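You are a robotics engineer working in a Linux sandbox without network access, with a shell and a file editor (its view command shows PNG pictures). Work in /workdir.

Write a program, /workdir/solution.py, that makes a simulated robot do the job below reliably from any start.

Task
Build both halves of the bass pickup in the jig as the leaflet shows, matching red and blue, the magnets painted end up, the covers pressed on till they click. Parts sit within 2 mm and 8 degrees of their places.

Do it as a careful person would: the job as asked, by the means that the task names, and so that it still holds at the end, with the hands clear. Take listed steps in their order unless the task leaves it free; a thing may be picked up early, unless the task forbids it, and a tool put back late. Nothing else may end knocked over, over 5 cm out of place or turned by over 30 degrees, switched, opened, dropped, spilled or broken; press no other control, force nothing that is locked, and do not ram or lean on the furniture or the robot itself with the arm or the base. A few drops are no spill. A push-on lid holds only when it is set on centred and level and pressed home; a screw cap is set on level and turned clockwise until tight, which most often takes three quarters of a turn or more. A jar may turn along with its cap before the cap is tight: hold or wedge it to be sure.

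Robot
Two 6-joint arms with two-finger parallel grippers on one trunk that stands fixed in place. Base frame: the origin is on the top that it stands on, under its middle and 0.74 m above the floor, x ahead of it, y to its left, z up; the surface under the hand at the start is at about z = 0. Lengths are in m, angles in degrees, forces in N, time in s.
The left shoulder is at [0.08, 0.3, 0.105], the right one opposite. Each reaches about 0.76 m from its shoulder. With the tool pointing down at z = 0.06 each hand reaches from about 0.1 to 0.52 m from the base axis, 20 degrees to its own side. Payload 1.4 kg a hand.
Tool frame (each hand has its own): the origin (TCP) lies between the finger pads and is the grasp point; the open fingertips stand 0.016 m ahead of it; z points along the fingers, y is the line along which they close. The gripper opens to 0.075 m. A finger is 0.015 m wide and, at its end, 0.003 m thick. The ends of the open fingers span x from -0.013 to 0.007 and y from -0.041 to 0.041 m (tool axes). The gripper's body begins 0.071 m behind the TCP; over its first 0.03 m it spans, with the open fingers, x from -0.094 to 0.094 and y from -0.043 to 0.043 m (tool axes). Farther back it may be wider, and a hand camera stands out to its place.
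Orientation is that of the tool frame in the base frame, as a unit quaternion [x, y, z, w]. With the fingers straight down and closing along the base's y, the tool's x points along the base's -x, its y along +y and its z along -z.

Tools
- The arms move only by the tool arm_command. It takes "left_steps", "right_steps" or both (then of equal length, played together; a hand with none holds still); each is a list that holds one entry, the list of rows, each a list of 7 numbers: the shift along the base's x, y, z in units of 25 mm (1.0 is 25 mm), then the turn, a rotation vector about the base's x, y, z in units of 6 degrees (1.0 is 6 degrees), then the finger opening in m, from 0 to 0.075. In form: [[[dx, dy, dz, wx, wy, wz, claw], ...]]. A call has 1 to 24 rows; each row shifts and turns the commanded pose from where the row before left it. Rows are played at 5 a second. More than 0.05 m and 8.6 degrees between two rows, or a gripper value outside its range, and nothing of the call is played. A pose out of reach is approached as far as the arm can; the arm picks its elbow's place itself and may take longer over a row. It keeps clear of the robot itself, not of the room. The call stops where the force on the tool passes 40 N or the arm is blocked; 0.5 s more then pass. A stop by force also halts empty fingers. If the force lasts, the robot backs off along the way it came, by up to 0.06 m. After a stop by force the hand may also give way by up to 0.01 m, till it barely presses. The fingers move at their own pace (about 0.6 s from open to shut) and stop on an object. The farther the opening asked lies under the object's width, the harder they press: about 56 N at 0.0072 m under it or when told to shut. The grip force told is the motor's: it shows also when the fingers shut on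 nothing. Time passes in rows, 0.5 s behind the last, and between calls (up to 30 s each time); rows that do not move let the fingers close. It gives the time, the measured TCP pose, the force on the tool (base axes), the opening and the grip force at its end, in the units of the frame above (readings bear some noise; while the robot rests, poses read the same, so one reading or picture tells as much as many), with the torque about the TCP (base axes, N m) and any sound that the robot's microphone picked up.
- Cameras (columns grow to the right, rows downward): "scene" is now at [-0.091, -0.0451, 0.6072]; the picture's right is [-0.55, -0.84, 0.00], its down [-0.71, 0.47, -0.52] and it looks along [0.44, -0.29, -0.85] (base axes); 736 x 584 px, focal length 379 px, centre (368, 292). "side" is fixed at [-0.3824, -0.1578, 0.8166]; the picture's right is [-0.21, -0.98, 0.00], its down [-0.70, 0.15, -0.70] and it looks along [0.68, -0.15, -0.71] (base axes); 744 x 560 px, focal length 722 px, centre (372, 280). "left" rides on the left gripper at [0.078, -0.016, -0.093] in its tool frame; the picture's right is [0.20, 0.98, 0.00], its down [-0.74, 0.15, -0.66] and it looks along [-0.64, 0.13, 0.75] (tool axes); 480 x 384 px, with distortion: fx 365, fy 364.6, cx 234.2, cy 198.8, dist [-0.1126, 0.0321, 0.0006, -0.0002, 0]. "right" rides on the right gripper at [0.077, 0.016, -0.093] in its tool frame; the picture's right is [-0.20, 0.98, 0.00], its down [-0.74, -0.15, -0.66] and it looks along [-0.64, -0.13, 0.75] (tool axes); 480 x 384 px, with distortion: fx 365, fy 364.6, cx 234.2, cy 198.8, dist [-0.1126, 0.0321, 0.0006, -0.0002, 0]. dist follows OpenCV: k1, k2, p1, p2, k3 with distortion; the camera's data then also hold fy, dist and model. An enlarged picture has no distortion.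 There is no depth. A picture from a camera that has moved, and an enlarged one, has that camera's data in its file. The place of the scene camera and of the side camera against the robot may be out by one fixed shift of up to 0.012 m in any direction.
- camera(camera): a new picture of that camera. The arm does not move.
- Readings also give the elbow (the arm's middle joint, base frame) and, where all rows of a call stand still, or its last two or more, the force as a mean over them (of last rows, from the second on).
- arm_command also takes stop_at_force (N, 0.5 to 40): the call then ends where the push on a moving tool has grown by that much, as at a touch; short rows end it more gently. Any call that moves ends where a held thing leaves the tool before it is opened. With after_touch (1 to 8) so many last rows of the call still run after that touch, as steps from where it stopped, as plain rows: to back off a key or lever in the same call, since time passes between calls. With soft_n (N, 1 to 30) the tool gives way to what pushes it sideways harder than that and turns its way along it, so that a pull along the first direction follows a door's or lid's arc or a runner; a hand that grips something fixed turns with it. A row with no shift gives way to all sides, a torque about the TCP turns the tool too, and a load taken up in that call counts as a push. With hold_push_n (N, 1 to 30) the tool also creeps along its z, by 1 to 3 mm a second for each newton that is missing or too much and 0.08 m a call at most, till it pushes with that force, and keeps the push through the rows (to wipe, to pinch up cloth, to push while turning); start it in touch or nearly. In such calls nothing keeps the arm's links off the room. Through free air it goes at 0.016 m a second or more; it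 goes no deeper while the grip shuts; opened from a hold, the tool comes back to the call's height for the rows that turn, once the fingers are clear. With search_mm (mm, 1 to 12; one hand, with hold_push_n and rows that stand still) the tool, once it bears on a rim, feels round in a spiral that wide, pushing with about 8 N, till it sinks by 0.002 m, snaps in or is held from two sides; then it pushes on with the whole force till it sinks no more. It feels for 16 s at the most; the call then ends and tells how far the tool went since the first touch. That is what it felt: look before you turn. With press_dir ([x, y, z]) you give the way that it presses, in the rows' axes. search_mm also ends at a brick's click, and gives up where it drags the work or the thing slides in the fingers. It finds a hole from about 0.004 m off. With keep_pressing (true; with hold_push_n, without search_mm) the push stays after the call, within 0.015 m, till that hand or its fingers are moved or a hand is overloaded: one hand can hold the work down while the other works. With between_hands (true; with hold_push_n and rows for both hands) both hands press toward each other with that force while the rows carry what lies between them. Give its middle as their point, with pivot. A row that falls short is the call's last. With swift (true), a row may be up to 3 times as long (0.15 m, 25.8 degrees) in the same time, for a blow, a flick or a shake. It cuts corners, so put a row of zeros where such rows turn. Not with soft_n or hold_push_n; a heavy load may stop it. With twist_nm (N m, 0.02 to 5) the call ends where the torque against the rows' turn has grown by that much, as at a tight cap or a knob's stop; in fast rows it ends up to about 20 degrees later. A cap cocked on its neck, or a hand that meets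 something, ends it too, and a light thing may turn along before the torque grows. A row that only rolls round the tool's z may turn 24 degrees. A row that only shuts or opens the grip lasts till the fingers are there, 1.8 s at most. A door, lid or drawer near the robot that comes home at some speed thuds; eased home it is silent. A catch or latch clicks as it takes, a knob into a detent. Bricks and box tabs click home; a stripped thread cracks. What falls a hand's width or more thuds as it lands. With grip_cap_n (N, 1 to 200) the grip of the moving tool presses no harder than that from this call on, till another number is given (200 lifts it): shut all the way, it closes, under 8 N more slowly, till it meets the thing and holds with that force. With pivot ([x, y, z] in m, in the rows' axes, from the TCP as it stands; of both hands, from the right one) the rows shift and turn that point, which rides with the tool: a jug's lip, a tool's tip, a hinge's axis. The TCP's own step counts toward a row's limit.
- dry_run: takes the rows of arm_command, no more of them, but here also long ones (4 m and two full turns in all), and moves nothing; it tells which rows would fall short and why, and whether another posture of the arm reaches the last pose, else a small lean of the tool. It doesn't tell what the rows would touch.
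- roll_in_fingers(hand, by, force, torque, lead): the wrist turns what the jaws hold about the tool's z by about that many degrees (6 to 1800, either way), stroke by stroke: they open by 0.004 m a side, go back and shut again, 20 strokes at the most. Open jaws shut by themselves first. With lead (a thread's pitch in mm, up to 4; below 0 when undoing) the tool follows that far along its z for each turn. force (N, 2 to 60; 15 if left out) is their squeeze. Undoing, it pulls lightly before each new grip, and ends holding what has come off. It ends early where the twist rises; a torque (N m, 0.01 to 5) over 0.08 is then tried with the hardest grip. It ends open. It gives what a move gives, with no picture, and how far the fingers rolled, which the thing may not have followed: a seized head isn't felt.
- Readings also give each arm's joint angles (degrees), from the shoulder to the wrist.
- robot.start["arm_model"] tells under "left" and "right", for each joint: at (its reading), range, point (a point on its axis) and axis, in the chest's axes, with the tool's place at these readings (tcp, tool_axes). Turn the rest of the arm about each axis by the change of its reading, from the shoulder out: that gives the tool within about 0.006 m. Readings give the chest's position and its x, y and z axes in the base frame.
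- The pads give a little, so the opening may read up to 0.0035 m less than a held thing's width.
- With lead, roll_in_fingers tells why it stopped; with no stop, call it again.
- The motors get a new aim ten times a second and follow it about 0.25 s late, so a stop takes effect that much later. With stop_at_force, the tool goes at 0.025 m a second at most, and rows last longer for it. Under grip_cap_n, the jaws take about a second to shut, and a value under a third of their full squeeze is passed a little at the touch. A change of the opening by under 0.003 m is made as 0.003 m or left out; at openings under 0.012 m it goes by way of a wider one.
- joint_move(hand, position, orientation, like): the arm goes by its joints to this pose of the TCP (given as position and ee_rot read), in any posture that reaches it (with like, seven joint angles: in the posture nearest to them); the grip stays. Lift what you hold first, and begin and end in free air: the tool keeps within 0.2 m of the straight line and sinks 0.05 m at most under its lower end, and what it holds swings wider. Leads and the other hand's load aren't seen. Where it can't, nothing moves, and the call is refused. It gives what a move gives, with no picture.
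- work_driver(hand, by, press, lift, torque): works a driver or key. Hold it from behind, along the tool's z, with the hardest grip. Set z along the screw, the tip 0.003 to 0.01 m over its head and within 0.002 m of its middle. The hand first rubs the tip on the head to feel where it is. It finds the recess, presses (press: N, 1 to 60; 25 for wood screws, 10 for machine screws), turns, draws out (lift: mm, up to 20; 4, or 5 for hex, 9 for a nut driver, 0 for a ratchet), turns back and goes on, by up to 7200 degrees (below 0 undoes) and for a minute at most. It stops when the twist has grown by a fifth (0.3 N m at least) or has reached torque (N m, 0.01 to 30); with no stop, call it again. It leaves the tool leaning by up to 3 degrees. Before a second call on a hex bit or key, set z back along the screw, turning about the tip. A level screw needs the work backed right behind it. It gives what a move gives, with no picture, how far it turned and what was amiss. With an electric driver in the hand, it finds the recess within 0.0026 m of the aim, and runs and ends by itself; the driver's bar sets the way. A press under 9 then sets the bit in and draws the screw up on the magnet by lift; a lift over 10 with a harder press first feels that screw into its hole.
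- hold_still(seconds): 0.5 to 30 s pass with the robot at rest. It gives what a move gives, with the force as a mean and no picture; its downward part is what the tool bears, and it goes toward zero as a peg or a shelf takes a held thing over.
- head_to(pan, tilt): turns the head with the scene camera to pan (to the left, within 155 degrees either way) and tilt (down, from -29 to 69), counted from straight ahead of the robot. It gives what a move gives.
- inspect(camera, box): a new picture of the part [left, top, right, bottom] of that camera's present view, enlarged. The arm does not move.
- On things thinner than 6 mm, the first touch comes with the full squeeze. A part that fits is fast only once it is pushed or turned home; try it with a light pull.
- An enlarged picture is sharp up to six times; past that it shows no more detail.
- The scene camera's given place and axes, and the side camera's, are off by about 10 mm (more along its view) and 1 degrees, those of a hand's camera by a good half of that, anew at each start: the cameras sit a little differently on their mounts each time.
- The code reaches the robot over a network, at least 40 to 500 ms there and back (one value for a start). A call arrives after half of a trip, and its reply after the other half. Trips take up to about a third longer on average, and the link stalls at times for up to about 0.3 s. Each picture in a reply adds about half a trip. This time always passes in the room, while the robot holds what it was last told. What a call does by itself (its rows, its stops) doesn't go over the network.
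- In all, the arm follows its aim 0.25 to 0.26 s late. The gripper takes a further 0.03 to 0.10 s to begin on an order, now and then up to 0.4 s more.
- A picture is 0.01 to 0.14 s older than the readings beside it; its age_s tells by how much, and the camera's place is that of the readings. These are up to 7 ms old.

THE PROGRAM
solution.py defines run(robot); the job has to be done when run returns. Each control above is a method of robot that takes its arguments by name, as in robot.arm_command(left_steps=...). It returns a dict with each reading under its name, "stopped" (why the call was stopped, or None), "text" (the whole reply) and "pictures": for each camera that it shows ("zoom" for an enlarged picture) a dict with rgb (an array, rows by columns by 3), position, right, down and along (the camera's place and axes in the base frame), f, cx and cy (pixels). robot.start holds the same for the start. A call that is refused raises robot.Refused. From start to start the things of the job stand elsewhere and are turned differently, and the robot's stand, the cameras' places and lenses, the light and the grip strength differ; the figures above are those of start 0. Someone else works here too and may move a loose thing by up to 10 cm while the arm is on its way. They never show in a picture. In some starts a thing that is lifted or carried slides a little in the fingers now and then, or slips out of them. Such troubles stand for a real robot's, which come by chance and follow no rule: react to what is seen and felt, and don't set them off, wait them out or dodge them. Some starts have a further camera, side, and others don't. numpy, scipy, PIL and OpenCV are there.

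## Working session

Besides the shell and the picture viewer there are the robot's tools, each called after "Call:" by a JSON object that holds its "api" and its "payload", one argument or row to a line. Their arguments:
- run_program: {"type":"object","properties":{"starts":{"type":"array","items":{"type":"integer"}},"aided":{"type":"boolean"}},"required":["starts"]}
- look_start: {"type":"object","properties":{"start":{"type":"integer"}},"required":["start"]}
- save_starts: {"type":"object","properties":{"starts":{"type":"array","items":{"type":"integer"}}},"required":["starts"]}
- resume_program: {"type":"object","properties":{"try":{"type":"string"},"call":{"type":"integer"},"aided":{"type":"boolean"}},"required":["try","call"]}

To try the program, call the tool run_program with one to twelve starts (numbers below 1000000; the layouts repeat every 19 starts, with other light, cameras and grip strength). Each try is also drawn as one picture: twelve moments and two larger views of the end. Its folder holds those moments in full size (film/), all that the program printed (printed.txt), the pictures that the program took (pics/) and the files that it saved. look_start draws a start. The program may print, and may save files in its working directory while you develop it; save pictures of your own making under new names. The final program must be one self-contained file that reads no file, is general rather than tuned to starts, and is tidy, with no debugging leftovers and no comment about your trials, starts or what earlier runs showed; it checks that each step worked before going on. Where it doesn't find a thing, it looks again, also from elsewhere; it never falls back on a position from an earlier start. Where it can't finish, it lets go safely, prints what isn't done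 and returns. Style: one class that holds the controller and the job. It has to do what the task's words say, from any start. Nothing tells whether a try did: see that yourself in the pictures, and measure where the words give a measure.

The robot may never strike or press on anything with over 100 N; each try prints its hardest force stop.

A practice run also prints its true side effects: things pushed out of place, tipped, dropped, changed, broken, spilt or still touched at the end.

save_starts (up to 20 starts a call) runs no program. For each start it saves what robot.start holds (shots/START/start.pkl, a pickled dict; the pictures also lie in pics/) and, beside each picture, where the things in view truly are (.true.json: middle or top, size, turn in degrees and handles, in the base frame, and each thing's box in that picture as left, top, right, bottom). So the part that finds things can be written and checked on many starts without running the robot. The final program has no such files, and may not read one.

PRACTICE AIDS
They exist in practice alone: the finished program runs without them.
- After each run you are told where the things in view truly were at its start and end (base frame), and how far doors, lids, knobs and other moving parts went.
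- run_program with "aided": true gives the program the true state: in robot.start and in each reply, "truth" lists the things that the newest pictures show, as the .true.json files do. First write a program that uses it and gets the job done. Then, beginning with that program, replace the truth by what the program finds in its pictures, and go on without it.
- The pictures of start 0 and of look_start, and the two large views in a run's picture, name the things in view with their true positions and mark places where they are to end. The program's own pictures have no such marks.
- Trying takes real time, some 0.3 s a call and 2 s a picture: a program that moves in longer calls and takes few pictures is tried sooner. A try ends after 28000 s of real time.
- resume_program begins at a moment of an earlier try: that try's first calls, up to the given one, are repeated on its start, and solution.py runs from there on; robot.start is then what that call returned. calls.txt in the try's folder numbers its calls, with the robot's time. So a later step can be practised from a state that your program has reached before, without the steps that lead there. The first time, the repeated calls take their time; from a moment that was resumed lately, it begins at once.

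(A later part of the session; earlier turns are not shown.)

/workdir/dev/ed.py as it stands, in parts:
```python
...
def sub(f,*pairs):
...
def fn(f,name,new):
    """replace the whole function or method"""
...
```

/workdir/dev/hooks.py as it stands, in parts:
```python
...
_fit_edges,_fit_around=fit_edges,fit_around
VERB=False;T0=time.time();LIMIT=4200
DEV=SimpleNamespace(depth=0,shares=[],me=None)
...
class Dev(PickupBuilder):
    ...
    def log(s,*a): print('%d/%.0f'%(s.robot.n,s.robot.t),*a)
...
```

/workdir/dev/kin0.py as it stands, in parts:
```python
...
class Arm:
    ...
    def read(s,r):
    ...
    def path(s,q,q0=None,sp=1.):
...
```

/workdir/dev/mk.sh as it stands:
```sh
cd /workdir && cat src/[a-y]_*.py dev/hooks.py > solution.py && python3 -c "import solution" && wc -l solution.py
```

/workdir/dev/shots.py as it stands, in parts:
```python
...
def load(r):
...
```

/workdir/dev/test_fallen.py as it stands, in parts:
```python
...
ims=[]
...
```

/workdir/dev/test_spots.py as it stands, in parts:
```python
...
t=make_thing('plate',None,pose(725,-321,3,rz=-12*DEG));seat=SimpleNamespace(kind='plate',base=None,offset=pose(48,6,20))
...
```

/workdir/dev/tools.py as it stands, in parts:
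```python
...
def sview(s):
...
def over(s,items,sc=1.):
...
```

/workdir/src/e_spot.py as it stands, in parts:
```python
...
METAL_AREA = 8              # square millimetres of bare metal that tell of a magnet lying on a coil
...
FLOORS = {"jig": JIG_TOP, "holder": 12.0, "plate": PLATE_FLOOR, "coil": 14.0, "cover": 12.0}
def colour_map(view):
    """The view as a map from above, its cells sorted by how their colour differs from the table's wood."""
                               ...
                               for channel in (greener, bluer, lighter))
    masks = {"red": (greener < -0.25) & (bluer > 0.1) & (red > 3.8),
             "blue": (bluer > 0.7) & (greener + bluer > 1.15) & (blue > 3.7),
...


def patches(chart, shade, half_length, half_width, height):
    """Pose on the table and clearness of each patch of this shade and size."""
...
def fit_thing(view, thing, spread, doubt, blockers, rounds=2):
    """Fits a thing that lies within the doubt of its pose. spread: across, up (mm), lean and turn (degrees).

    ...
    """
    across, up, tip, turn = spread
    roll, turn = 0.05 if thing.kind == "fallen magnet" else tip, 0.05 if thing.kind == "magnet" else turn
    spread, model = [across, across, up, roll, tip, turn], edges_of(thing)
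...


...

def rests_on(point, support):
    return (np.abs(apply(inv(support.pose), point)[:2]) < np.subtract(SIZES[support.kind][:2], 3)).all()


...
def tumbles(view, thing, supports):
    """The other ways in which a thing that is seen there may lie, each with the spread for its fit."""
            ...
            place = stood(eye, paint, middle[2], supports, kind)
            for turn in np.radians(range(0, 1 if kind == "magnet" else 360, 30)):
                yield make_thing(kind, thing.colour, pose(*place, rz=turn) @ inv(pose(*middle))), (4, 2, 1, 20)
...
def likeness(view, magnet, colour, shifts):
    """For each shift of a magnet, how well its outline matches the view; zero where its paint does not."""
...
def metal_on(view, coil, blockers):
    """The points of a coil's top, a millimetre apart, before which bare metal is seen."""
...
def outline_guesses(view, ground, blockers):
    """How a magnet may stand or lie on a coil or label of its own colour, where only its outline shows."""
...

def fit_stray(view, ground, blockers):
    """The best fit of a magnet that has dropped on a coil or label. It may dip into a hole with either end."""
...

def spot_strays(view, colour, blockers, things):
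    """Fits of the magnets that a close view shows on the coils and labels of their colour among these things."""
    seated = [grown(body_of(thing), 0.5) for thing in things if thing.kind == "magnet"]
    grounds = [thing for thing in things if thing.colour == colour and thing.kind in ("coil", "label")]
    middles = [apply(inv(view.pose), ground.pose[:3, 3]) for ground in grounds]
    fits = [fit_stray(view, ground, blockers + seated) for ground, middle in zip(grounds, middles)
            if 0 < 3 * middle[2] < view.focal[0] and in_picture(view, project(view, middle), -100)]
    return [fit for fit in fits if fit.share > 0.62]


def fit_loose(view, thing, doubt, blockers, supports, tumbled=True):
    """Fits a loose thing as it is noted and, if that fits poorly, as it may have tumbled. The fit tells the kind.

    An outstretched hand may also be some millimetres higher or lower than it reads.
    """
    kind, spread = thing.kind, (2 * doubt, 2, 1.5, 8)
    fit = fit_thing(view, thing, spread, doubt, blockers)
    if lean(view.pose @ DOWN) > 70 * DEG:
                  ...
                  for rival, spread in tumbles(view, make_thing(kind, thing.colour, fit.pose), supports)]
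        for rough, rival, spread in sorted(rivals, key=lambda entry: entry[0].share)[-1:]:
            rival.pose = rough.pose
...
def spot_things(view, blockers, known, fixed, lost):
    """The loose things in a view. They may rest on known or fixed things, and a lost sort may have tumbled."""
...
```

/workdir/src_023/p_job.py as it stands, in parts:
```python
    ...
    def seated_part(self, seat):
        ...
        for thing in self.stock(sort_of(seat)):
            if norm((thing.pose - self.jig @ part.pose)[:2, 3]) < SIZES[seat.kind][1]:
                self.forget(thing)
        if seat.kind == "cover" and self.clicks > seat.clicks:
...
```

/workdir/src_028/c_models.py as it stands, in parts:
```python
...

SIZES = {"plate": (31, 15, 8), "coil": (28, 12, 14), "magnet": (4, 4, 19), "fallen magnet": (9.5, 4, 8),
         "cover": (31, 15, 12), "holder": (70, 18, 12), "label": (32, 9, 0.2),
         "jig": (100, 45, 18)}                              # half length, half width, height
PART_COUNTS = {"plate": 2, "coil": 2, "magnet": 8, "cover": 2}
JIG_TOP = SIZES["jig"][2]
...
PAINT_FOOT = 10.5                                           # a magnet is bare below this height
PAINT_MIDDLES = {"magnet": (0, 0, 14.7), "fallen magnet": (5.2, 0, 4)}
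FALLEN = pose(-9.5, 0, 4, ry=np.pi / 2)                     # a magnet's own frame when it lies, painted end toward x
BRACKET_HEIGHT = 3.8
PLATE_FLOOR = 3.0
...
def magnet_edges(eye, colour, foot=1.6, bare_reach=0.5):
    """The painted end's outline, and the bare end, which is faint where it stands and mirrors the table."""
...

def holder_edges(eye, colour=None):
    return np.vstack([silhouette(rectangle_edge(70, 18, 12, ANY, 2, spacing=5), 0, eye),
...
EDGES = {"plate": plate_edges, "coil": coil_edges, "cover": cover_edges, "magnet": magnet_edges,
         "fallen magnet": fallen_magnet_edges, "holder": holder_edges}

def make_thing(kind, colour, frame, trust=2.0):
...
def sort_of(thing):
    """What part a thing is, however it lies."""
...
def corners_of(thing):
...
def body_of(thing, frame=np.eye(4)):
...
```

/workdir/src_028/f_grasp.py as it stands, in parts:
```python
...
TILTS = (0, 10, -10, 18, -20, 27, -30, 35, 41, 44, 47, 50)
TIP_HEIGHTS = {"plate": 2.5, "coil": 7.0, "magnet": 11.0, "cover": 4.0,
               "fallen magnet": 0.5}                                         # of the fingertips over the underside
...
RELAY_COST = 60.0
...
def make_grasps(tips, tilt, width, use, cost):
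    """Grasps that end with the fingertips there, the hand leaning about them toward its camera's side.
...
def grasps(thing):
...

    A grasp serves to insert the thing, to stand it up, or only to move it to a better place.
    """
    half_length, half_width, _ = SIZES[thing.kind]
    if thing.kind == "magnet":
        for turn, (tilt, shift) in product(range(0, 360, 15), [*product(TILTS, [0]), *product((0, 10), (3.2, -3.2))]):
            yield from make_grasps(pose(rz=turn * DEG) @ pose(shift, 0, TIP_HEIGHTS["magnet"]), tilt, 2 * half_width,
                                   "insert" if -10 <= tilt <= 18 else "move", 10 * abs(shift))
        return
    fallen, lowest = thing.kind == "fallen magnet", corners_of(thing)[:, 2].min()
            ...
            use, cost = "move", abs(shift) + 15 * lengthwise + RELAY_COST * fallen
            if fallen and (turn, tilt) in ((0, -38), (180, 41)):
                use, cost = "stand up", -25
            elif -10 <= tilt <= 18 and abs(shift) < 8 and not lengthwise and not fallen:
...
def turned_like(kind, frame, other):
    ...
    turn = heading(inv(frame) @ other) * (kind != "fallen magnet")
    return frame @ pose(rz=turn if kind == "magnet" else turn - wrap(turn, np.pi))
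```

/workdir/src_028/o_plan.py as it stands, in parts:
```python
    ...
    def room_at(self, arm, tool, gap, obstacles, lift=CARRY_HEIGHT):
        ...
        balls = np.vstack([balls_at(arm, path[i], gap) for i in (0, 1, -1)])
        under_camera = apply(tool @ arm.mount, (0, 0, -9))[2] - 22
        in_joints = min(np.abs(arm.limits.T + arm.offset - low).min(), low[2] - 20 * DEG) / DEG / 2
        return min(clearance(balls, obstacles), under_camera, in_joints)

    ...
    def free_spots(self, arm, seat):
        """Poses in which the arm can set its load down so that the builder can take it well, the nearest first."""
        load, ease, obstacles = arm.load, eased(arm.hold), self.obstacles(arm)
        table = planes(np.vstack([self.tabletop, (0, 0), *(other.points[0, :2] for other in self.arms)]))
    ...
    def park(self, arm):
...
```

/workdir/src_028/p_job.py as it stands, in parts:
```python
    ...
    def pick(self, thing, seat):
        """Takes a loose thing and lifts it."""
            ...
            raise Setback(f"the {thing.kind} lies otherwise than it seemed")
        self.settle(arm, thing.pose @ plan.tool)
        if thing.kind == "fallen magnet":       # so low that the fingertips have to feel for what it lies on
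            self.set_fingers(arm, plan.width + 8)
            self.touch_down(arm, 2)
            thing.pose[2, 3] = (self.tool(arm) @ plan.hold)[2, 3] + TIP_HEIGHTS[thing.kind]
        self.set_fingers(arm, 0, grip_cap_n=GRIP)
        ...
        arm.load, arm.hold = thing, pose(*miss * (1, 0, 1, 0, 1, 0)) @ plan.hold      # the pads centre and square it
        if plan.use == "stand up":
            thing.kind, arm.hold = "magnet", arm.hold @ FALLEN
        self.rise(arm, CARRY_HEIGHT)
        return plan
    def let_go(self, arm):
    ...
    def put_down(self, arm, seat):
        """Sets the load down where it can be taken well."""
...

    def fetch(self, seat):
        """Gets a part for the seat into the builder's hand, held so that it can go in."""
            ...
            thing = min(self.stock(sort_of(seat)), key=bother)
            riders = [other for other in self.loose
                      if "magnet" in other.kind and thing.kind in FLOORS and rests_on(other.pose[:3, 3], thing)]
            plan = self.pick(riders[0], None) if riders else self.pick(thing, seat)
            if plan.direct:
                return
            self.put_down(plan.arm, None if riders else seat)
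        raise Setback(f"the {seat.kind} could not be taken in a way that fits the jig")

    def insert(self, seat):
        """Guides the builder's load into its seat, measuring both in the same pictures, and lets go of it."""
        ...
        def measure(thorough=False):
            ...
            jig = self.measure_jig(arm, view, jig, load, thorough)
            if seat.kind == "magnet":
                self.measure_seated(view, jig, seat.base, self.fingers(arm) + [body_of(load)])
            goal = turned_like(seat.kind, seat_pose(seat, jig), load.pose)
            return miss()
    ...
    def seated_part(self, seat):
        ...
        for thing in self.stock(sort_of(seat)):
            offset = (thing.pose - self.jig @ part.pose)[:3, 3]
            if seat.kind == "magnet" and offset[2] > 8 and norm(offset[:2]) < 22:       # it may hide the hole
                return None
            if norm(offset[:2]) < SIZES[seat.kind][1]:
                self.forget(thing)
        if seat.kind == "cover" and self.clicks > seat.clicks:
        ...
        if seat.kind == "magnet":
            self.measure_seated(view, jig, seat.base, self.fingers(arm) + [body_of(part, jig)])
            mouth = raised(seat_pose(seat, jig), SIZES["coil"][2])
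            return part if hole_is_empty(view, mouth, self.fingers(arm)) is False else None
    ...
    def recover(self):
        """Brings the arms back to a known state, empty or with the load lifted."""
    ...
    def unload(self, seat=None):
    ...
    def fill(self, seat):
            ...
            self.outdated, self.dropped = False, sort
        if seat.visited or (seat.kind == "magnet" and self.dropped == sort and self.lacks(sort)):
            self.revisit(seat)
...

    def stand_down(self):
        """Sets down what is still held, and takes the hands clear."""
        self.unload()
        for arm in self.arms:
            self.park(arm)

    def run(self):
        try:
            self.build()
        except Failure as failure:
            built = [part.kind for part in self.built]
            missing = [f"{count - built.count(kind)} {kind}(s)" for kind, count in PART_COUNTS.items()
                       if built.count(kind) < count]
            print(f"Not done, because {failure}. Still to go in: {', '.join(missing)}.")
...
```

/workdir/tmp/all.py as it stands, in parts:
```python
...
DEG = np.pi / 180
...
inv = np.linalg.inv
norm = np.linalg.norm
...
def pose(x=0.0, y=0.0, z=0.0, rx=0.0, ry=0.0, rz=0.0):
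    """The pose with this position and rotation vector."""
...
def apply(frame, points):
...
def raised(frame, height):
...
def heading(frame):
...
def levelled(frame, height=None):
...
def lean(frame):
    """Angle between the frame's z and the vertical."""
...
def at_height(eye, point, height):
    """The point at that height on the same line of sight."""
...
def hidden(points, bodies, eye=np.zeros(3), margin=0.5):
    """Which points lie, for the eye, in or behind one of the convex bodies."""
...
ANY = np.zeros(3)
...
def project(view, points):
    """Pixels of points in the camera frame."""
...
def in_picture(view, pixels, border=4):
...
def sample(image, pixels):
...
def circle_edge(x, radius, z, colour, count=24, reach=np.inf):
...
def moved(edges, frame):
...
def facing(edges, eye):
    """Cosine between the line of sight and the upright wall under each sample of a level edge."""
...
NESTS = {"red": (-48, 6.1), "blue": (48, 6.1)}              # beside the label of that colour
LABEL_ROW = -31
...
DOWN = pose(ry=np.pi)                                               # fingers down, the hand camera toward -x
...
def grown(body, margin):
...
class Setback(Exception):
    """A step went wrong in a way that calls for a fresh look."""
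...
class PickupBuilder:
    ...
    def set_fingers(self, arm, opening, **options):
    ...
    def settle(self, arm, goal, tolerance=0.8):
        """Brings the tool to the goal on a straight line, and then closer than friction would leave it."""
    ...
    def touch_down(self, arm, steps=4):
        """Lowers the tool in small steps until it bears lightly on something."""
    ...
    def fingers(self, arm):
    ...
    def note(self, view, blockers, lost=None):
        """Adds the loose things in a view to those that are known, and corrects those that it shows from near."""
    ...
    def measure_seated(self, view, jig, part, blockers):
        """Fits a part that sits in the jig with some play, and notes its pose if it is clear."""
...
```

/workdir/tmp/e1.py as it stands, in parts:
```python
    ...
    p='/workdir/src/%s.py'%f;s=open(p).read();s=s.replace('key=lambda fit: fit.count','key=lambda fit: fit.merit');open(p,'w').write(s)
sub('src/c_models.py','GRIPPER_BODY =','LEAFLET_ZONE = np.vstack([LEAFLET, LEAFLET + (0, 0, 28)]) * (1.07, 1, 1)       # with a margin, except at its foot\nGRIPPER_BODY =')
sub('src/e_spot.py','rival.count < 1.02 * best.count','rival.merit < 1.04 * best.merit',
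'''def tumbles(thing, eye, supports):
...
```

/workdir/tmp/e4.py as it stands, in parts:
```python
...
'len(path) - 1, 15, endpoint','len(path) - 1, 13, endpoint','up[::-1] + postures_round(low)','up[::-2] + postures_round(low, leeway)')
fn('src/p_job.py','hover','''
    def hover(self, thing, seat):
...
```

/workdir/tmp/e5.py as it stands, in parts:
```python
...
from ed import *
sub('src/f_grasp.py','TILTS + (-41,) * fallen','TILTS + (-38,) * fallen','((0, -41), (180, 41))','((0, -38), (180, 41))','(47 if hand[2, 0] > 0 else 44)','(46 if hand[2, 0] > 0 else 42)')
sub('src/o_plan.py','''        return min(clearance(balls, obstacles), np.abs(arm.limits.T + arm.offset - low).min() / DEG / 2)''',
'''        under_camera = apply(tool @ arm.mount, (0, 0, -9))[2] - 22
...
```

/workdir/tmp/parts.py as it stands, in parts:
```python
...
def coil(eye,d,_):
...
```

View /workdir/tmp/a.png

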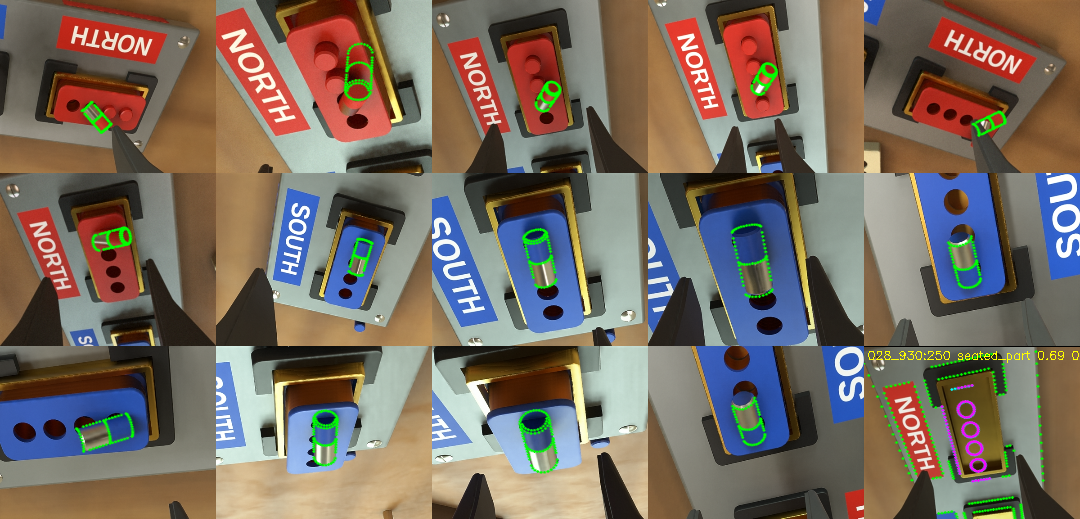

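```bash
cd /workdir && cat dev/test_fallen2.py; python3 dev/test_fallen2.py | tail -5; python3 - <<'E'
import sys;sys.path.insert(0,'dev')
from ed import *
fn('src/e_spot.py','fit_stray','''
def metal_guesses(view, metal):
    """How a magnet may lie whose bare end is seen before these points. Either end may dip into a hole."""
    for dip, turn, back in product((0, 0.45, -0.45), range(0, 360, 20), (2, 5.5)):
        place = at_height(view.pose[:3, 3], np.median(metal, axis=0), metal[0, 2] + 5 + 5 * dip)
        yield make_thing("fallen magnet", None, pose(*place, rz=turn * DEG) @ pose(ry=dip) @ pose(back, 0, -4))


def fit_stray(view, ground, blockers):
    """The best fit of a magnet that has dropped on a coil or label, with its dip left out."""
    metal, fits = metal_on(view, ground, blockers) if ground.kind == "coil" else (), []
    certain = len(metal) > METAL_AREA
    for guess in metal_guesses(view, metal) if certain else outline_guesses(view, ground, blockers):
        fit = fit_thing(view, guess, (2.5, 1.5, 4, 10), 1.3 if certain else 1, blockers, rounds=0)
        alike = likeness(view, make_thing(guess.kind, None, fit.pose), ground.colour, np.zeros((1, 3)))[0] > 0
        fit.share = fit.share * np.sqrt(fit.in_sight) * (alike or 0.9 * certain) + 0.15 * certain
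        fit.kind, fit.pose = guess.kind, levelled(fit.pose @ pose(z=4), corners_of(ground)[1, 2])
        fits.append(fit)
    return max(fits, key=lambda fit: fit.share)
''')
fn('src/e_spot.py','spot_strays','''
def spot_strays(view, colour, blockers, things):
    """Fits of the magnets that a close view shows on the coils and labels of their colour among these things."""
    fits = []
    for ground in (thing for thing in things if thing.colour == colour and thing.kind in ("coil", "label")):
        middle, frame = apply(inv(view.pose), ground.pose[:3, 3]), ground.pose
        if not (0 < 3 * middle[2] < view.focal[0] and in_picture(view, project(view, middle), -100)):
            continue
        if ground.kind == "coil":
            fit = fit_thing(view, ground, (6, 1.5, 0.5, 1), 4, blockers)
            if fit.share < 0.6:
                continue
            frame = fit.pose
        seated = [grown(body_of(thing, frame @ inv(ground.pose)), 0.5) for thing in things if thing.kind == "magnet"]
        fits.append(fit_stray(view, make_thing(ground.kind, colour, frame), blockers + seated))
    return [fit for fit in fits if fit.share > 0.62]
''')
sub('src/c_models.py','''SIZES = {"plate": (31, 15, 8), "coil": (28, 12, 14), "magnet": (4, 4, 19), "fallen magnet": (9.5, 4, 8),
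         "cover": (31, 15, 12), "holder": (70, 18, 12), "label": (32, 9, 0.2),
''','''SIZES = {"plate": (31, 15, 8), "coil": (28, 12, 14), "magnet": (4, 4, 19), "fallen magnet": (9.5, 4, 8),
         "upturned magnet": (4, 4, 19), "cover": (31, 15, 12), "holder": (70, 18, 12), "label": (32, 9, 0.2),
''','"fallen magnet": (5.2, 0, 4)}','"fallen magnet": (5.2, 0, 4), "upturned magnet": (0, 0, 4.3)}\nROUND = ("magnet", "upturned magnet")',
'BRACKET_HEIGHT = 3.8','UPTURNED = pose(z=19, ry=np.pi)                             # and when it stands on its painted end\nBRACKET_HEIGHT = 3.8',
'''def holder_edges(''','''def upturned_magnet_edges(eye, colour):
    rim = circle_edge(0, 4, 18.5, ANY)
    return np.vstack([moved(magnet_edges(apply(inv(UPTURNED), eye), colour, 0.7, np.inf), UPTURNED),
                      rim[facing(rim, eye) < 0]])


def holder_edges(''','"fallen magnet": fallen_magnet_edges, "holder"','"fallen magnet": fallen_magnet_edges, "upturned magnet": upturned_magnet_edges, "holder"')
sub('src/e_spot.py','0.05 if thing.kind == "magnet" else turn','0.05 if thing.kind in ROUND else turn','1 if kind == "magnet" else 360, 30','1 if kind in ROUND else 360, 30')
sub('src/f_grasp.py','''    if thing.kind == "magnet":
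        for turn, (tilt, shift) in product(range(0, 360, 15), [*product(TILTS, [0]), *product((0, 10), (3.2, -3.2))]):
            yield from make_grasps(pose(rz=turn * DEG) @ pose(shift, 0, TIP_HEIGHTS["magnet"]), tilt, 2 * half_width,
                                   "insert" if -10 <= tilt <= 18 else "move", 10 * abs(shift))
''','''    if thing.kind in ROUND:
        for turn, (tilt, shift) in product(range(0, 360, 15), [*product(TILTS, [0]), *product((0, 10), (3.2, -3.2))]):
            use, cost = "insert" if -10 <= tilt <= 18 else "move", 10 * abs(shift)
            if thing.kind == "upturned magnet":
                use, cost = ("turn over", -25) if tilt in (41, 44) else ("move", cost + RELAY_COST)
            yield from make_grasps(pose(rz=turn * DEG) @ pose(shift, 0, TIP_HEIGHTS["magnet"]), tilt, 2 * half_width, use, cost)
''','use, cost = "stand up", -25','use, cost = "turn over", -25','to insert the thing, to stand it up, or only','to insert the thing, to turn it over by a quarter, or only',
'turn if kind == "magnet" else turn - wrap','turn if kind in ROUND else turn - wrap')
fn('src/f_grasp.py','eased','''
def turned_over(kind, hold):
    """The kind and hold of a magnet once it is a quarter turn nearer to standing painted end up."""
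    if kind == "fallen magnet":
        return "magnet", hold @ FALLEN
    return "fallen magnet", hold @ pose(rz=np.arctan2(-hold[2, 1], -hold[2, 0])) @ pose(z=9.5, ry=np.pi / 2) @ pose(z=-4)


def under_camera(arm, tool):
    """The gap between the hand's camera and the table."""
    return apply(tool @ arm.mount, (0, 0, -9))[2] - 22


def eased(arm):
    """The slight lean that the load is given when it is set down, where the hand would else lean onto the table."""
    hand = inv(arm.hold) @ DOWN
    axis, limit = np.cross(hand[:3, 2], (0, 0, 1)), (46 if hand[2, 0] > 0 else 42) * DEG
    for angle in max(0, lean(hand) - limit) + np.radians(range(6)):
        ease = pose(0, 0, 0, *axis / max(norm(axis), 0.1) * angle)
        if under_camera(arm, ease @ inv(arm.hold)) > 7:
            break
    return ease
''')
sub('src/o_plan.py','''        under_camera = apply(tool @ arm.mount, (0, 0, -9))[2] - 22
''','','obstacles), under_camera, in_joints)','obstacles), under_camera(arm, tool), in_joints)','eased(arm.hold)','eased(arm)','"stand up"','"turn over"')
sub('src/p_job.py','''        self.settle(arm, thing.pose @ plan.tool)
        if thing.kind == "fallen magnet":       # so low that the fingertips have to feel for what it lies on
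            self.set_fingers(arm, plan.width + 8)
            self.touch_down(arm, 2)
''','''        self.settle(arm, raised(thing.pose @ plan.tool, 3 * (thing.kind == "fallen magnet" and thing.pose[2, 3] > 8)))
        if thing.kind == "fallen magnet":       # so low that the fingertips have to feel for what it lies on
            self.set_fingers(arm, plan.width + 8)
            self.touch_down(arm, 3)
''','''        if plan.use == "stand up":
            thing.kind, arm.hold = "magnet", arm.hold @ FALLEN
''','''        if plan.use == "turn over":
            thing.kind, arm.hold = turned_over(thing.kind, arm.hold)
''','''            offset = (thing.pose - self.jig @ part.pose)[:3, 3]
            if seat.kind == "magnet" and offset[2] > 8 and norm(offset[:2]) < 22:       # it may hide the hole
                return None
            if norm(offset[:2]) < SIZES[seat.kind][1]:
''','''            if norm((thing.pose - self.jig @ part.pose)[:2, 3]) < SIZES[seat.kind][1]:
''','''            self.measure_seated(view, jig, seat.base, self.fingers(arm) + [body_of(part, jig)])
''','''            coil = self.measure_seated(view, jig, seat.base, self.fingers(arm) + [body_of(part, jig)])
            if coil.share > 0.7 and len(metal_on(view, coil, self.fingers(arm))) > METAL_AREA:
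                self.note(view, self.fingers(arm), sort_of(seat))
                self.outdated = not self.riders(make_thing("coil", None, coil.pose))
                raise Setback("a magnet lies on the coil")
''','''            riders = [other for other in self.loose
                      if "magnet" in other.kind and thing.kind in FLOORS and rests_on(other.pose[:3, 3], thing)]
            plan = self.pick(riders[0], None) if riders else self.pick(thing, seat)
            if plan.direct:
                return
            self.put_down(plan.arm, None if riders else seat)
''','''            self.clear(thing)
            plan = self.pick(thing, seat)
            if plan.direct:
                return
            self.put_down(plan.arm, seat)
''','''    def fetch(self, seat):''','''    def riders(self, thing):
        """The loose magnets that rest on a thing."""
        return [other for other in self.loose if "magnet" in other.kind and thing.kind in FLOORS
                and rests_on(other.pose[:3, 3], thing, 0)]

    def clear(self, thing):
        """Takes the magnets that rest on a thing off to the table."""
        for rider in self.riders(thing):
            self.put_down(self.pick(rider, None).arm, None)

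    def fetch(self, seat):''','''        if seat.visited or (seat''','''        if seat.kind == "magnet":
            self.clear(make_thing("coil", None, self.jig @ seat.base.pose))
        if seat.visited or (seat''')
sub('src/e_spot.py','def rests_on(point, support):','def rests_on(point, support, margin=3):','SIZES[support.kind][:2], 3)','SIZES[support.kind][:2], margin)')
sub('src/f_grasp.py','if fallen and (turn, tilt) in ((0, -38), (180, 41)):','if fallen and (turn, tilt) in ((0, -38), (180, 41)) and lowest < JIG_TOP + 8:')
fn('src/p_job.py','stand_down','''
    def stand_down(self):
        """Sets down what is still held, if need be right under the hand, and takes the hands clear."""
        try:
            self.unload()
        except Setback:
            self.recover()
        for arm in self.arms:
            if arm.load is not None:
                self.touch_down(arm, 40)
                self.let_go(arm)
            self.park(arm)
''')
E
python3 dev/test_fallen2.py | tail -5; python3 dev/test_spots.py 2>&1 | tail -3
```

```text
__name__='x';exec(open('/workdir/dev/test_fallen.py').read())
rng=np.random.default_rng(0)
for r,n,c in CASES+[('018_931',906,'b')]:
    s=load(r)[n];v=make_view(pic(s));v.pose=s['cam'];colour=dict(r='red',b='blue')[c];z=22 if n in(126,130,136,140) else 4
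    P=paint_at(v,colour,z);out=[];t0=time.time()
    sup=[make_thing('jig',None,pose(*P[:2]))]*(z>10)
    for k in range(3):
        g=at_height(v.pose[:3,3],P,z+10.7)-[0,0,14.7]+np.r_[rng.uniform(-7,7,2),0]
        f=fit_loose(v,make_thing('magnet',colour,pose(*g)),5,s['fingers'],sup);out.append('%s %.2f %4.0f'%(f.kind[:3],f.share,heading(f.pose)/DEG))
    print(r,n,out,'%.1f'%((time.time()-t0)/3));ims.append(draw(v,make_thing(f.kind,colour,f.pose),1.2,(200,170)))
mont(ims,'/workdir/tmp/a.png',6)
017_917 132 ['fal 0.82 -139', 'fal 0.86 -139', 'fal 0.85 -137'] 1.8
017_917 136 ['fal 0.83 -170', 'fal 0.83 -170', 'fal 0.83 -170'] 1.1
017_917 140 ['fal 0.89 -171', 'fal 0.89 -171', 'fal 0.89 -171'] 1.6
017_99 467 ['fal 0.91  -12', 'fal 0.91  -12', 'fal 0.91  -12'] 1.3
018_931 906 ['fal 0.81    4', 'fal 0.81    4', 'fal 0.81    4'] 1.3
017_917 132 ['fal 0.82 -139', 'fal 0.86 -139', 'fal 0.85 -137'] 1.7
017_917 136 ['fal 0.83 -170', 'fal 0.83 -170', 'fal 0.83 -170'] 1.1
017_917 140 ['fal 0.89 -171', 'fal 0.89 -171', 'fal 0.89 -171'] 1.5
017_99 467 ['fal 0.91  -12', 'fal 0.91  -12', 'fal 0.91  -12'] 1.2
018_931 906 ['fal 0.81    4', 'fal 0.81    4', 'fal 0.81    4'] 1.1
    hand = inv(arm.hold) @ DOWN
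               ^^^^^^^^
AttributeError: 'numpy.ndarray' object has no attribute 'hold'
```

```bash
cd /workdir && sed -i 's/eased(arm.hold)/eased(arm)/' dev/test_spots.py && python3 dev/test_spots.py 2>&1 | tail -7; python3 dev/test_fallen2.py | grep -v "'fal.*'fal.*'fal"; cat > dev/test_upturned.py <<'E'
exec(open('/workdir/dev/tools.py').read())
S=load('028_941');jig=[s for s in S.values() if s['tag'].endswith('seated_part')][3]['fits'][0]['pose']
built=[make_thing(q,h if q=='coil' else None,pose(*NESTS[h],z)) for h in NESTS for q,z in (('plate',18),('coil',21))]
labels=[make_thing("label", colour, pose(x, LABEL_ROW, JIG_TOP)) for colour, (x, _) in NESTS.items()]
fixed=[make_thing(t.kind,t.colour,jig@t.pose) for t in (make_thing('jig',None,np.eye(4)),*labels,*built)]
P=np.array([372,-82,5.]);ims=[]
for n,s in S.items():
    if n<234: continue
    v=sview(s);u=project(v,apply(inv(v.pose),P))
    if not in_picture(v,u,10) or hidden(P[None],s['fingers']+[body_of(fixed[0])],v.pose[:3,3])[0]: continue
    T=[t for t in spot_things(v,s['fingers'],[],fixed,('magnet','red')) if norm(t.pose[:3,3]-P)<30]
    print(n,s['tag'].split()[-1],[(t.kind,t.pose[:3,3].round(),round(t.trust,2)) for t in T])
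    im=over(s,T,2);c=np.clip(2*u-70,0,np.array(im.shape[1::-1])-140).astype(int);ims.append(im[c[1]:c[1]+140,c[0]:c[0]+140])
mont(ims,'/workdir/tmp/a.png',7)
E
python3 dev/test_upturned.py
```

```text
[ 320. -280.] 33.38054805719904 9.390943667389326 0.17565536499023438
[ 320. -280.] -26.619451942800946 9.390943667389326 0.3181445598602295
[ 320. -280.] 63.38054805719905 7.049609321124211 0.5209386348724365
[260.  40.] -3.8663134721076853 9.390943667389326 0.7170164585113525
[280.  40.] -6.147524014523474 9.390943667389326 0.9201195240020752
[300.  40.] -8.303394709706156 9.390943667389326 1.1502273082733154
1.1504192352294922
242 jig_views []
243 jig_views []
309 measure []
312 measure []
318 measure []
323 measure []
326 seated_part []
329 aim []
330 relocate []
336 seated_part []
344 jig_views []
345 jig_views []
410 find_mount []
411 sight_jig []
414 sight_jig []
420 hand_views []
426 hand_views []
465 hand_views []
468 hand_views []
```

View /workdir/tmp/a.png

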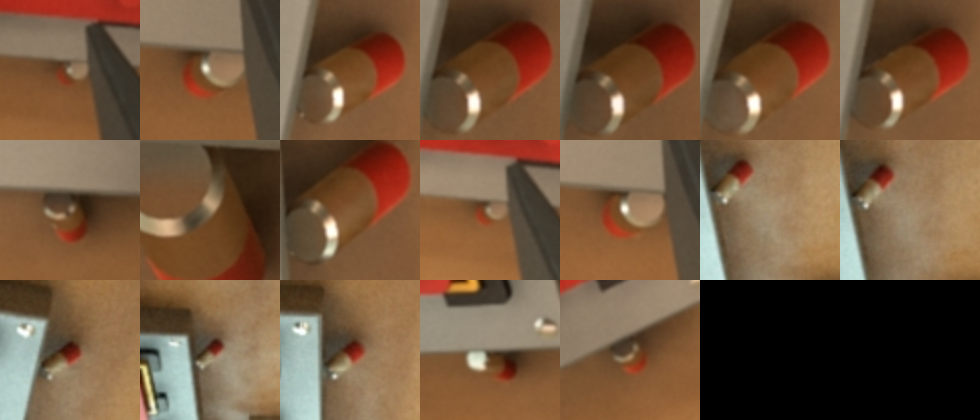

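```bash
cd /workdir && python3 - <<'E'
import glob,pickle,numpy as np,collections
out=[]
for f in sorted(glob.glob('runs/0*/shots.pkl')):
    try: S=pickle.load(open(f,'rb'))
    except Exception: continue
    seen={}
    for s in S:
        for t in (s.get('truth') or []):
            if t['name'].endswith('magnet') and t['tilt']>15 and not s.get('load') and t['centre'][2]<.05:
                seen[tuple(np.round(np.array(t['centre'][:2])*50))]=(t['tilt'],round(t['centre'][2]*1000))
    out+=[(v,f.split('/')[1].replace('start','')) for v in seen.values()]
print(collections.Counter(v[1] for v,_ in out if abs(v[0]-90)<6));print([(v,r) for v,r in out if abs(v[0]-90)>=6])
E
```

```text
Traceback (most recent call last):
  File "<stdin>", line 8, in <module>
AttributeError: 'list' object has no attribute 'get'
```

```bash
cd /workdir && cat > dev/tilts.py <<'E'
import glob,pickle,numpy as np,collections
out=[]
for f in sorted(glob.glob('runs/0*/shots.pkl')):
    try: S=pickle.load(open(f,'rb'))
    except Exception: continue
    seen={}
    for s in S:
        if not isinstance(s,dict) or not isinstance(s.get('truth'),list): continue
        for t in s['truth']:
            if t['name'].endswith('magnet') and t['tilt']>15 and not s.get('load') and t['centre'][2]<.05:
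                seen[tuple(np.round(np.array(t['centre'][:2])*50))]=(t['tilt'],round(t['centre'][2]*1000))
    out+=[(v,f.split('/')[1].replace('start','')) for v in seen.values()]
print(collections.Counter(v[1] for v,_ in out if abs(v[0]-90)<6));print([(v,r) for v,r in out if abs(v[0]-90)>=6])
E
python3 dev/tilts.py
```

```text
Counter({4: 77, 22: 11, 39: 6, 16: 2})
[((23, 39), '019_135'), ((113, 39), '022_801'), ((152, 32), '022_801'), ((69, 39), '022_803'), ((106, 24), '022_804'), ((180, 9), '022_805'), ((73, 39), '022_805'), ((81, 39), '022_816'), ((109, 39), '022_816'), ((78, 39), '028_938'), ((84, 39), '028_938'), ((138, 9), '028_941'), ((81, 39), '028_946')]
```

```bash
cd /workdir && cp src_028/c_models.py src/ && python3 - <<'E'
import sys;sys.path.insert(0,'dev')
from ed import *
sub('src/e_spot.py','0.05 if thing.kind in ROUND else turn','0.05 if thing.kind == "magnet" else turn',
'''            for turn in np.radians(range(0, 1 if kind in ROUND else 360, 30)):
                yield make_thing(kind, thing.colour, pose(*place, rz=turn) @ inv(pose(*middle))), (4, 2, 1, 20)
''','''            for turn, dip in np.radians([(0, 0)] if kind == "magnet" else [*product(range(0, 360, 30), (0, 50)), (0, 90)]):
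                frame = pose(*place, rz=turn) @ pose(ry=dip) @ inv(pose(*middle))
                yield make_thing(kind, thing.colour, frame), (4, 2, 1 + 8 * np.sin(2 * dip), 20)
''','''        for rough, rival, spread in sorted(rivals, key=lambda entry: entry[0].share)[-1:]:''','''        for rough, rival, spread in sorted(rivals, key=lambda entry: entry[0].share - 0.1 * (lean(entry[1].pose) > 0.7))[-1:]:''')
sub('src/f_grasp.py','''    if thing.kind in ROUND:
        for turn, (tilt, shift) in product(range(0, 360, 15), [*product(TILTS, [0]), *product((0, 10), (3.2, -3.2))]):
            use, cost = "insert" if -10 <= tilt <= 18 else "move", 10 * abs(shift)
            if thing.kind == "upturned magnet":
                use, cost = ("turn over", -25) if tilt in (41, 44) else ("move", cost + RELAY_COST)
            yield from make_grasps(pose(rz=turn * DEG) @ pose(shift, 0, TIP_HEIGHTS["magnet"]), tilt, 2 * half_width, use, cost)
''','''    if thing.kind == "magnet":
        for turn, (tilt, shift) in product(range(0, 360, 15), [*product(TILTS, [0]), *product((0, 10), (3.2, -3.2))]):
            yield from make_grasps(pose(rz=turn * DEG) @ pose(shift, 0, TIP_HEIGHTS["magnet"]), tilt, 2 * half_width,
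                                   "insert" if -10 <= tilt <= 18 else "move", 10 * abs(shift))
''','use, cost = "turn over", -25','use, cost = "stand up", -25','to insert the thing, to turn it over by a quarter, or only','to insert the thing, to stand it up, or only',
'turn if kind in ROUND else turn - wrap','turn if kind == "magnet" else turn - wrap')
fn('src/f_grasp.py','turned_over','')
sub('src/o_plan.py','"turn over"','"stand up"')
sub('src/p_job.py','''        if plan.use == "turn over":
            thing.kind, arm.hold = turned_over(thing.kind, arm.hold)
''','''        if plan.use == "stand up":
            thing.kind, arm.hold = "magnet", arm.hold @ FALLEN
''')
E
sed -i 's/round(t.trust,2))/round(t.trust,2),round(lean(t.pose)\/DEG),round(heading(t.pose)\/DEG))/' dev/test_upturned.py; python3 dev/test_upturned.py | grep -v '\[\]';  python3 dev/test_fallen2.py | tail -12
```

```text
017_912 126 ['fal 0.92  169', 'fal 0.92  169', 'fal 0.92  169'] 2.2
017_912 130 ['fal 0.91  169', 'fal 0.91  169', 'fal 0.91  169'] 2.3
017_917 112 ['fal 0.85  -86', 'fal 0.85  -86', 'fal 0.85  -86'] 2.0
017_917 116 ['fal 0.79  -88', 'fal 0.78  -88', 'fal 0.78  -88'] 2.4
017_917 120 ['fal 0.87 -139', 'fal 0.87 -140', 'fal 0.85 -140'] 1.9
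017_917 124 ['fal 0.88 -140', 'fal 0.88 -140', 'fal 0.88 -140'] 2.6
017_917 128 ['fal 0.85 -136', 'fal 0.85 -136', 'fal 0.88 -136'] 2.1
017_917 132 ['fal 0.82 -139', 'fal 0.86 -139', 'fal 0.85 -137'] 2.8
017_917 136 ['fal 0.83 -170', 'fal 0.83 -170', 'fal 0.83 -170'] 2.1
017_917 140 ['fal 0.89 -171', 'fal 0.89 -171', 'fal 0.89 -171'] 2.7
017_99 467 ['fal 0.91  -12', 'fal 0.91  -12', 'fal 0.91  -12'] 2.3
018_931 906 ['fal 0.81    4', 'fal 0.81    4', 'fal 0.81    4'] 2.3
```

```bash
cd /workdir && cat > tmp/q.py <<'E'
exec(open('/workdir/dev/test_upturned.py').read().split('for n,s in')[0])
for n in (326,329,330,410,420,465):
    s=S[n];v=sview(s);ch=colour_map(v);u=project(v,apply(inv(v.pose),P))
    G=[(g,sc) for g,sc in patches(ch,'red',4,4,19) if norm(g[:2,3]-P[:2])<30];print(n,[round(sc,2) for g,sc in G])
    for g,sc in G[:1]:
        th=make_thing('magnet','red',g);f=fit_thing(v,th,(5,2,1.5,8),2.5,s['fingers']);print('  stand',round(f.share,2),round(f.in_sight,2))
        R=sorted([(fit_thing(v,r,sp,3,s['fingers'],rounds=0),r) for r,sp in tumbles(v,make_thing('magnet','red',f.pose),fixed)],key=lambda e:-e[0].share)
        print('  ',[(round(f.share,2),round(lean(f.pose)/DEG),round(heading(f.pose)/DEG),f.pose[2,3].round()) for f,r in R[:4]])
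        im=over(s,[make_thing(R[0][1].kind,'red',R[0][0].pose)],2);c=np.clip(2*u-100,0,np.array(im.shape[1::-1])-200).astype(int);ims.append(im[c[1]:c[1]+200,c[0]:c[0]+200])
mont(ims,'/workdir/tmp/a.png',6)
E
python3 tmp/q.py | sed 's/np.float..//g'
```

```text
326 []
329 []
330 []
410 []
420 []
465 []Traceback (most recent call last):
  File "/workdir/tmp/q.py", line 10, in <module>
    mont(ims,'/workdir/tmp/a.png',6)
    ~~~~^^^^^^^^^^^^^^^^^^^^^^^^^^^^
  File "/workdir/tmp/mont.py", line 9, in mont
    h=max(i.shape[0] for i in ims);w=max(i.shape[1] for i in ims)
ValueError: max() iterable argument is empty
```

```bash
cd /workdir && cat > tmp/q2.py <<'E'
exec(open('/workdir/dev/test_upturned.py').read().split('for n,s in')[0])
for n in (326,329,410,420,465):
    s=S[n];v=sview(s);ch=colour_map(v)
    near=norm(ch.points[...,:2]-P[:2],axis=2)<20;c=sample(v.rgb,project(v,apply(inv(v.pose),ch.points)))[near];L=np.log(c+6);g=L[:,1]-L[:,0];b=L[:,2]-L[:,1];k=np.argsort(g)[:12]
    print(n,ch.masks['red'][near].sum(),(g-np.median(g)<-.25).sum(),c[k].mean(0).round(),np.median(c,0).round(),(g[k]-np.median(g)).mean().round(2),(b[k]-np.median(b)).round(2))
E
python3 tmp/q2.py
```

```text
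326 0.0 10 [121.  44.  23.] [134.  92.  56.] -0.65 [-0.2  -0.21 -0.27 -0.34 -0.04 -0.09 -0.39  0.01 -0.06  0.02 -0.31 -0.08]
329 0.0 6 [120.  57.  30.] [134.  92.  54.] -0.34 [-0.11 -0.24 -0.19 -0.12  0.01 -0.01 -0.19 -0.26  0.03 -0.25 -0.01 -0.  ]
410 0.0 0 [173. 138.  97.] [161. 135.  99.] -0.05 [-0.08 -0.08 -0.06 -0.08 -0.05 -0.07 -0.06 -0.09 -0.07 -0.09 -0.08 -0.05]
420 4.0 21 [101.  40.  27.] [150. 133. 110.] -0.75 [-0.16 -0.19 -0.21 -0.19 -0.13 -0.22 -0.09 -0.11 -0.05 -0.12 -0.18 -0.08]
465 0.0 11 [95. 38. 17.] [139.  95.  55.] -0.5 [-0.26 -0.22 -0.31 -0.16 -0.07 -0.09 -0.31 -0.17 -0.1  -0.18 -0.14 -0.14]
```

```bash
cd /workdir && cat dev/test_spot.py | head -40; time python3 dev/test_spot.py '013_*' 2>&1 | cut -c1-160 | tail -14
```

```text
exec(open('/workdir/dev/tools.py').read());exec(open('/workdir/dev/replay.py').read());import time
def overview(d,k=0):
    r=FakeRobot(d);i=[i for i,f in enumerate(r.files) if f.endswith('_scene.png')][k];r.files=r.files[i:]
    return PickupBuilder.overview(SimpleNamespace(robot=r),'scene')
def one(a):
    d,k=a;s=int(d.split('start')[1]);v=get_tiles(d) if '012_' in d else overview(d,k);TR=truth_all(s)
    J=spot_jig(v,[]);J0=levelled(J,0);v.pose=J0@inv(J)@v.pose
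    me=PickupBuilder.__new__(PickupBuilder);me.jig=J0;me.leaflet=spot_leaflet(v);me.loose=[];me.built=[];me.tabletop=[];me.mirages=[];me.trunk=[];t0=time.time()
    me.note(v,[column(np.array(a),np.array(b),r) for a,b,r in(((0,0,0),(0,0,40),60),((0,0,40),(-10,0,95),48))]);bad=[];odd=[]
    for t in me.loose:
        name=NAMES.get(t.kind) or f'{t.colour} {sort_of(t)[0]}'
        c=[(norm(np.array(x['centre'][:2])*1000-t.pose[:2,3]),i) for i,x in enumerate(TR) if x['name']==name and not x.get('hit')]
        txt='%s%s%.2f(%.0f,%.0f,%.0f,%.0f°)'%((t.colour or ' ')[0],t.kind[:3],t.trust,*t.pose[:3,3],lean(t.pose)/DEG)
        if c and min(c)[0]<30:
            TR[min(c)[1]]['hit']=1
            if lean(t.pose)>.01 or t.kind[0]=='f' or t.pose[2,3] not in(0,3,6): odd.append(txt)
        else: bad.append(txt)
    return '%d %.0fs'%(s,time.time()-t0),'BAD',*bad,'ODD',*odd,'MISSED',*[(x['name'],x['centre'][:2]) for x in TR if not x.get('hit') and 'leaf' not in x['name']]
if __name__=='__main__':
    import multiprocessing as mp;cv2.setNumThreads(1)
    A=[(d,0) for p in sys.argv[1:] for d in sorted(glob.glob('runs/'+p))]
    for r in mp.Pool(2).imap(one,A): print(*r,flush=True)
38 13s BAD  hol1.64(118,-98,0,0°) ODD MISSED
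39 11s BAD  hol1.63(163,-28,0,0°) ODD MISSED
40 13s BAD ODD MISSED
42 10s BAD ODD MISSED
46 11s BAD bmag1.85(53,169,0,0°) ODD MISSED
47 11s BAD ODD MISSED
50 12s BAD ODD MISSED
51 9s BAD  hol1.63(98,36,0,0°) ODD MISSED
53 12s BAD ODD MISSED
54 11s BAD ODD MISSED
real	1m9.916s
user	2m13.642s
sys	0m1.608s
```

```bash
cd /workdir && python3 - <<'E'
import sys;sys.path.insert(0,'dev')
from ed import *
sub('src/e_spot.py','(greener < -0.25) & (bluer > 0.1) & (red > 3.8)','(greener < np.where(bluer > 0.1, -0.25, -0.45)) & (red > 3.8)')
E
python3 dev/test_spot.py '013_*' 2>&1 | cut -c1-160 | tail -14;  python3 dev/test_upturned.py | grep -v '\[\]' | sed 's/np.float..//g'
```

```text
38 12s BAD  hol1.64(118,-98,0,0°) ODD MISSED
39 10s BAD  hol1.63(163,-28,0,0°) ODD MISSED
40 12s BAD ODD MISSED
42 9s BAD ODD MISSED
46 10s BAD bmag1.85(53,169,0,0°) ODD MISSED
47 9s BAD ODD MISSED
50 11s BAD ODD MISSED
51 8s BAD  hol1.63(98,36,0,0°) ODD MISSED
53 12s BAD ODD MISSED
54 12s BAD ODD MISSED
309 measure [('fallen magnet', array([370., -86.,   9.]), (1.39), 56, 48)]
312 measure [('fallen magnet', array([369., -86.,   9.]), (1.32), 56, 49)]
318 measure [('fallen magnet', array([366., -84.,   9.]), (1.38), 50, 48)]
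323 measure [('fallen magnet', array([367., -85.,   9.]), (1.33), 49, 48)]
326 seated_part [('fallen magnet', array([368., -85.,   9.]), (1.33), 49, 48)]
330 relocate [('fallen magnet', array([369., -85.,   9.]), (1.39), 50, 50)]
336 seated_part [('fallen magnet', array([368., -85.,   9.]), (1.38), 49, 48)]
414 sight_jig [('fallen magnet', array([371., -91.,   6.]), (1.57), 51, 55)]
420 hand_views [('fallen magnet', array([365., -79.,  -0.]), (1.47), 0, 10)]
426 hand_views [('fallen magnet', array([372., -79.,   2.]), (1.54), 41, -44)]
```

```bash
cd /workdir && cat > dev/lint.py <<'E'
import ast,builtins,glob,re,symtable
s=''.join(open(f).read() for f in sorted(glob.glob('/workdir/src/[a-z]_*.py')))
top=symtable.symtable(s,'x','exec');G={x.get_name() for x in top.get_symbols() if x.is_assigned() or x.is_imported()}
def walk(t):
    for x in t.get_symbols():
        if x.is_global() and x.is_referenced() and x.get_name() not in G and not hasattr(builtins,x.get_name()): print('undefined',x.get_name(),t.get_name())
    for c in t.get_children(): walk(c)
walk(top);T=ast.parse(s)
for n in list(G)+[f.name for f in ast.walk(T) if isinstance(f,ast.FunctionDef)]:
    if len(re.findall(r'\b%s\b'%n,s))<2 and n!='__init__': print('unused',n)
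M={f.name for f in ast.walk(T) if isinstance(f,ast.FunctionDef)}|{n.attr for n in ast.walk(T) if isinstance(n,ast.Attribute) and isinstance(n.ctx,ast.Store)}
for a in set(re.findall(r'self\.(\w+)',s))-M: print('no attr',a)
for f in ast.walk(T):
    if isinstance(f,ast.FunctionDef):
        N=[n for n in ast.walk(f) if isinstance(n,ast.Name)]
        for v in ({n.id for n in N if isinstance(n.ctx,ast.Store)}|{a.arg for a in f.args.args})-{n.id for n in N if isinstance(n.ctx,ast.Load)}-{'_','self','colour'}: print('unused local',f.name,v)
print(s.count('\n'),'lines; longest',max(map(len,s.split('\n'))),'; over 125:',sum(len(l)>125 for l in s.split('\n')))
E
python3 dev/lint.py; sed -i 's/LIMIT=4200/LIMIT=3000/' dev/hooks.py; sh dev/mk.sh
```

```text
unused local leaflet_edges eye
unused local measure goal
1848 lines; longest 126 ; over 125: 4
1969 solution.py
```

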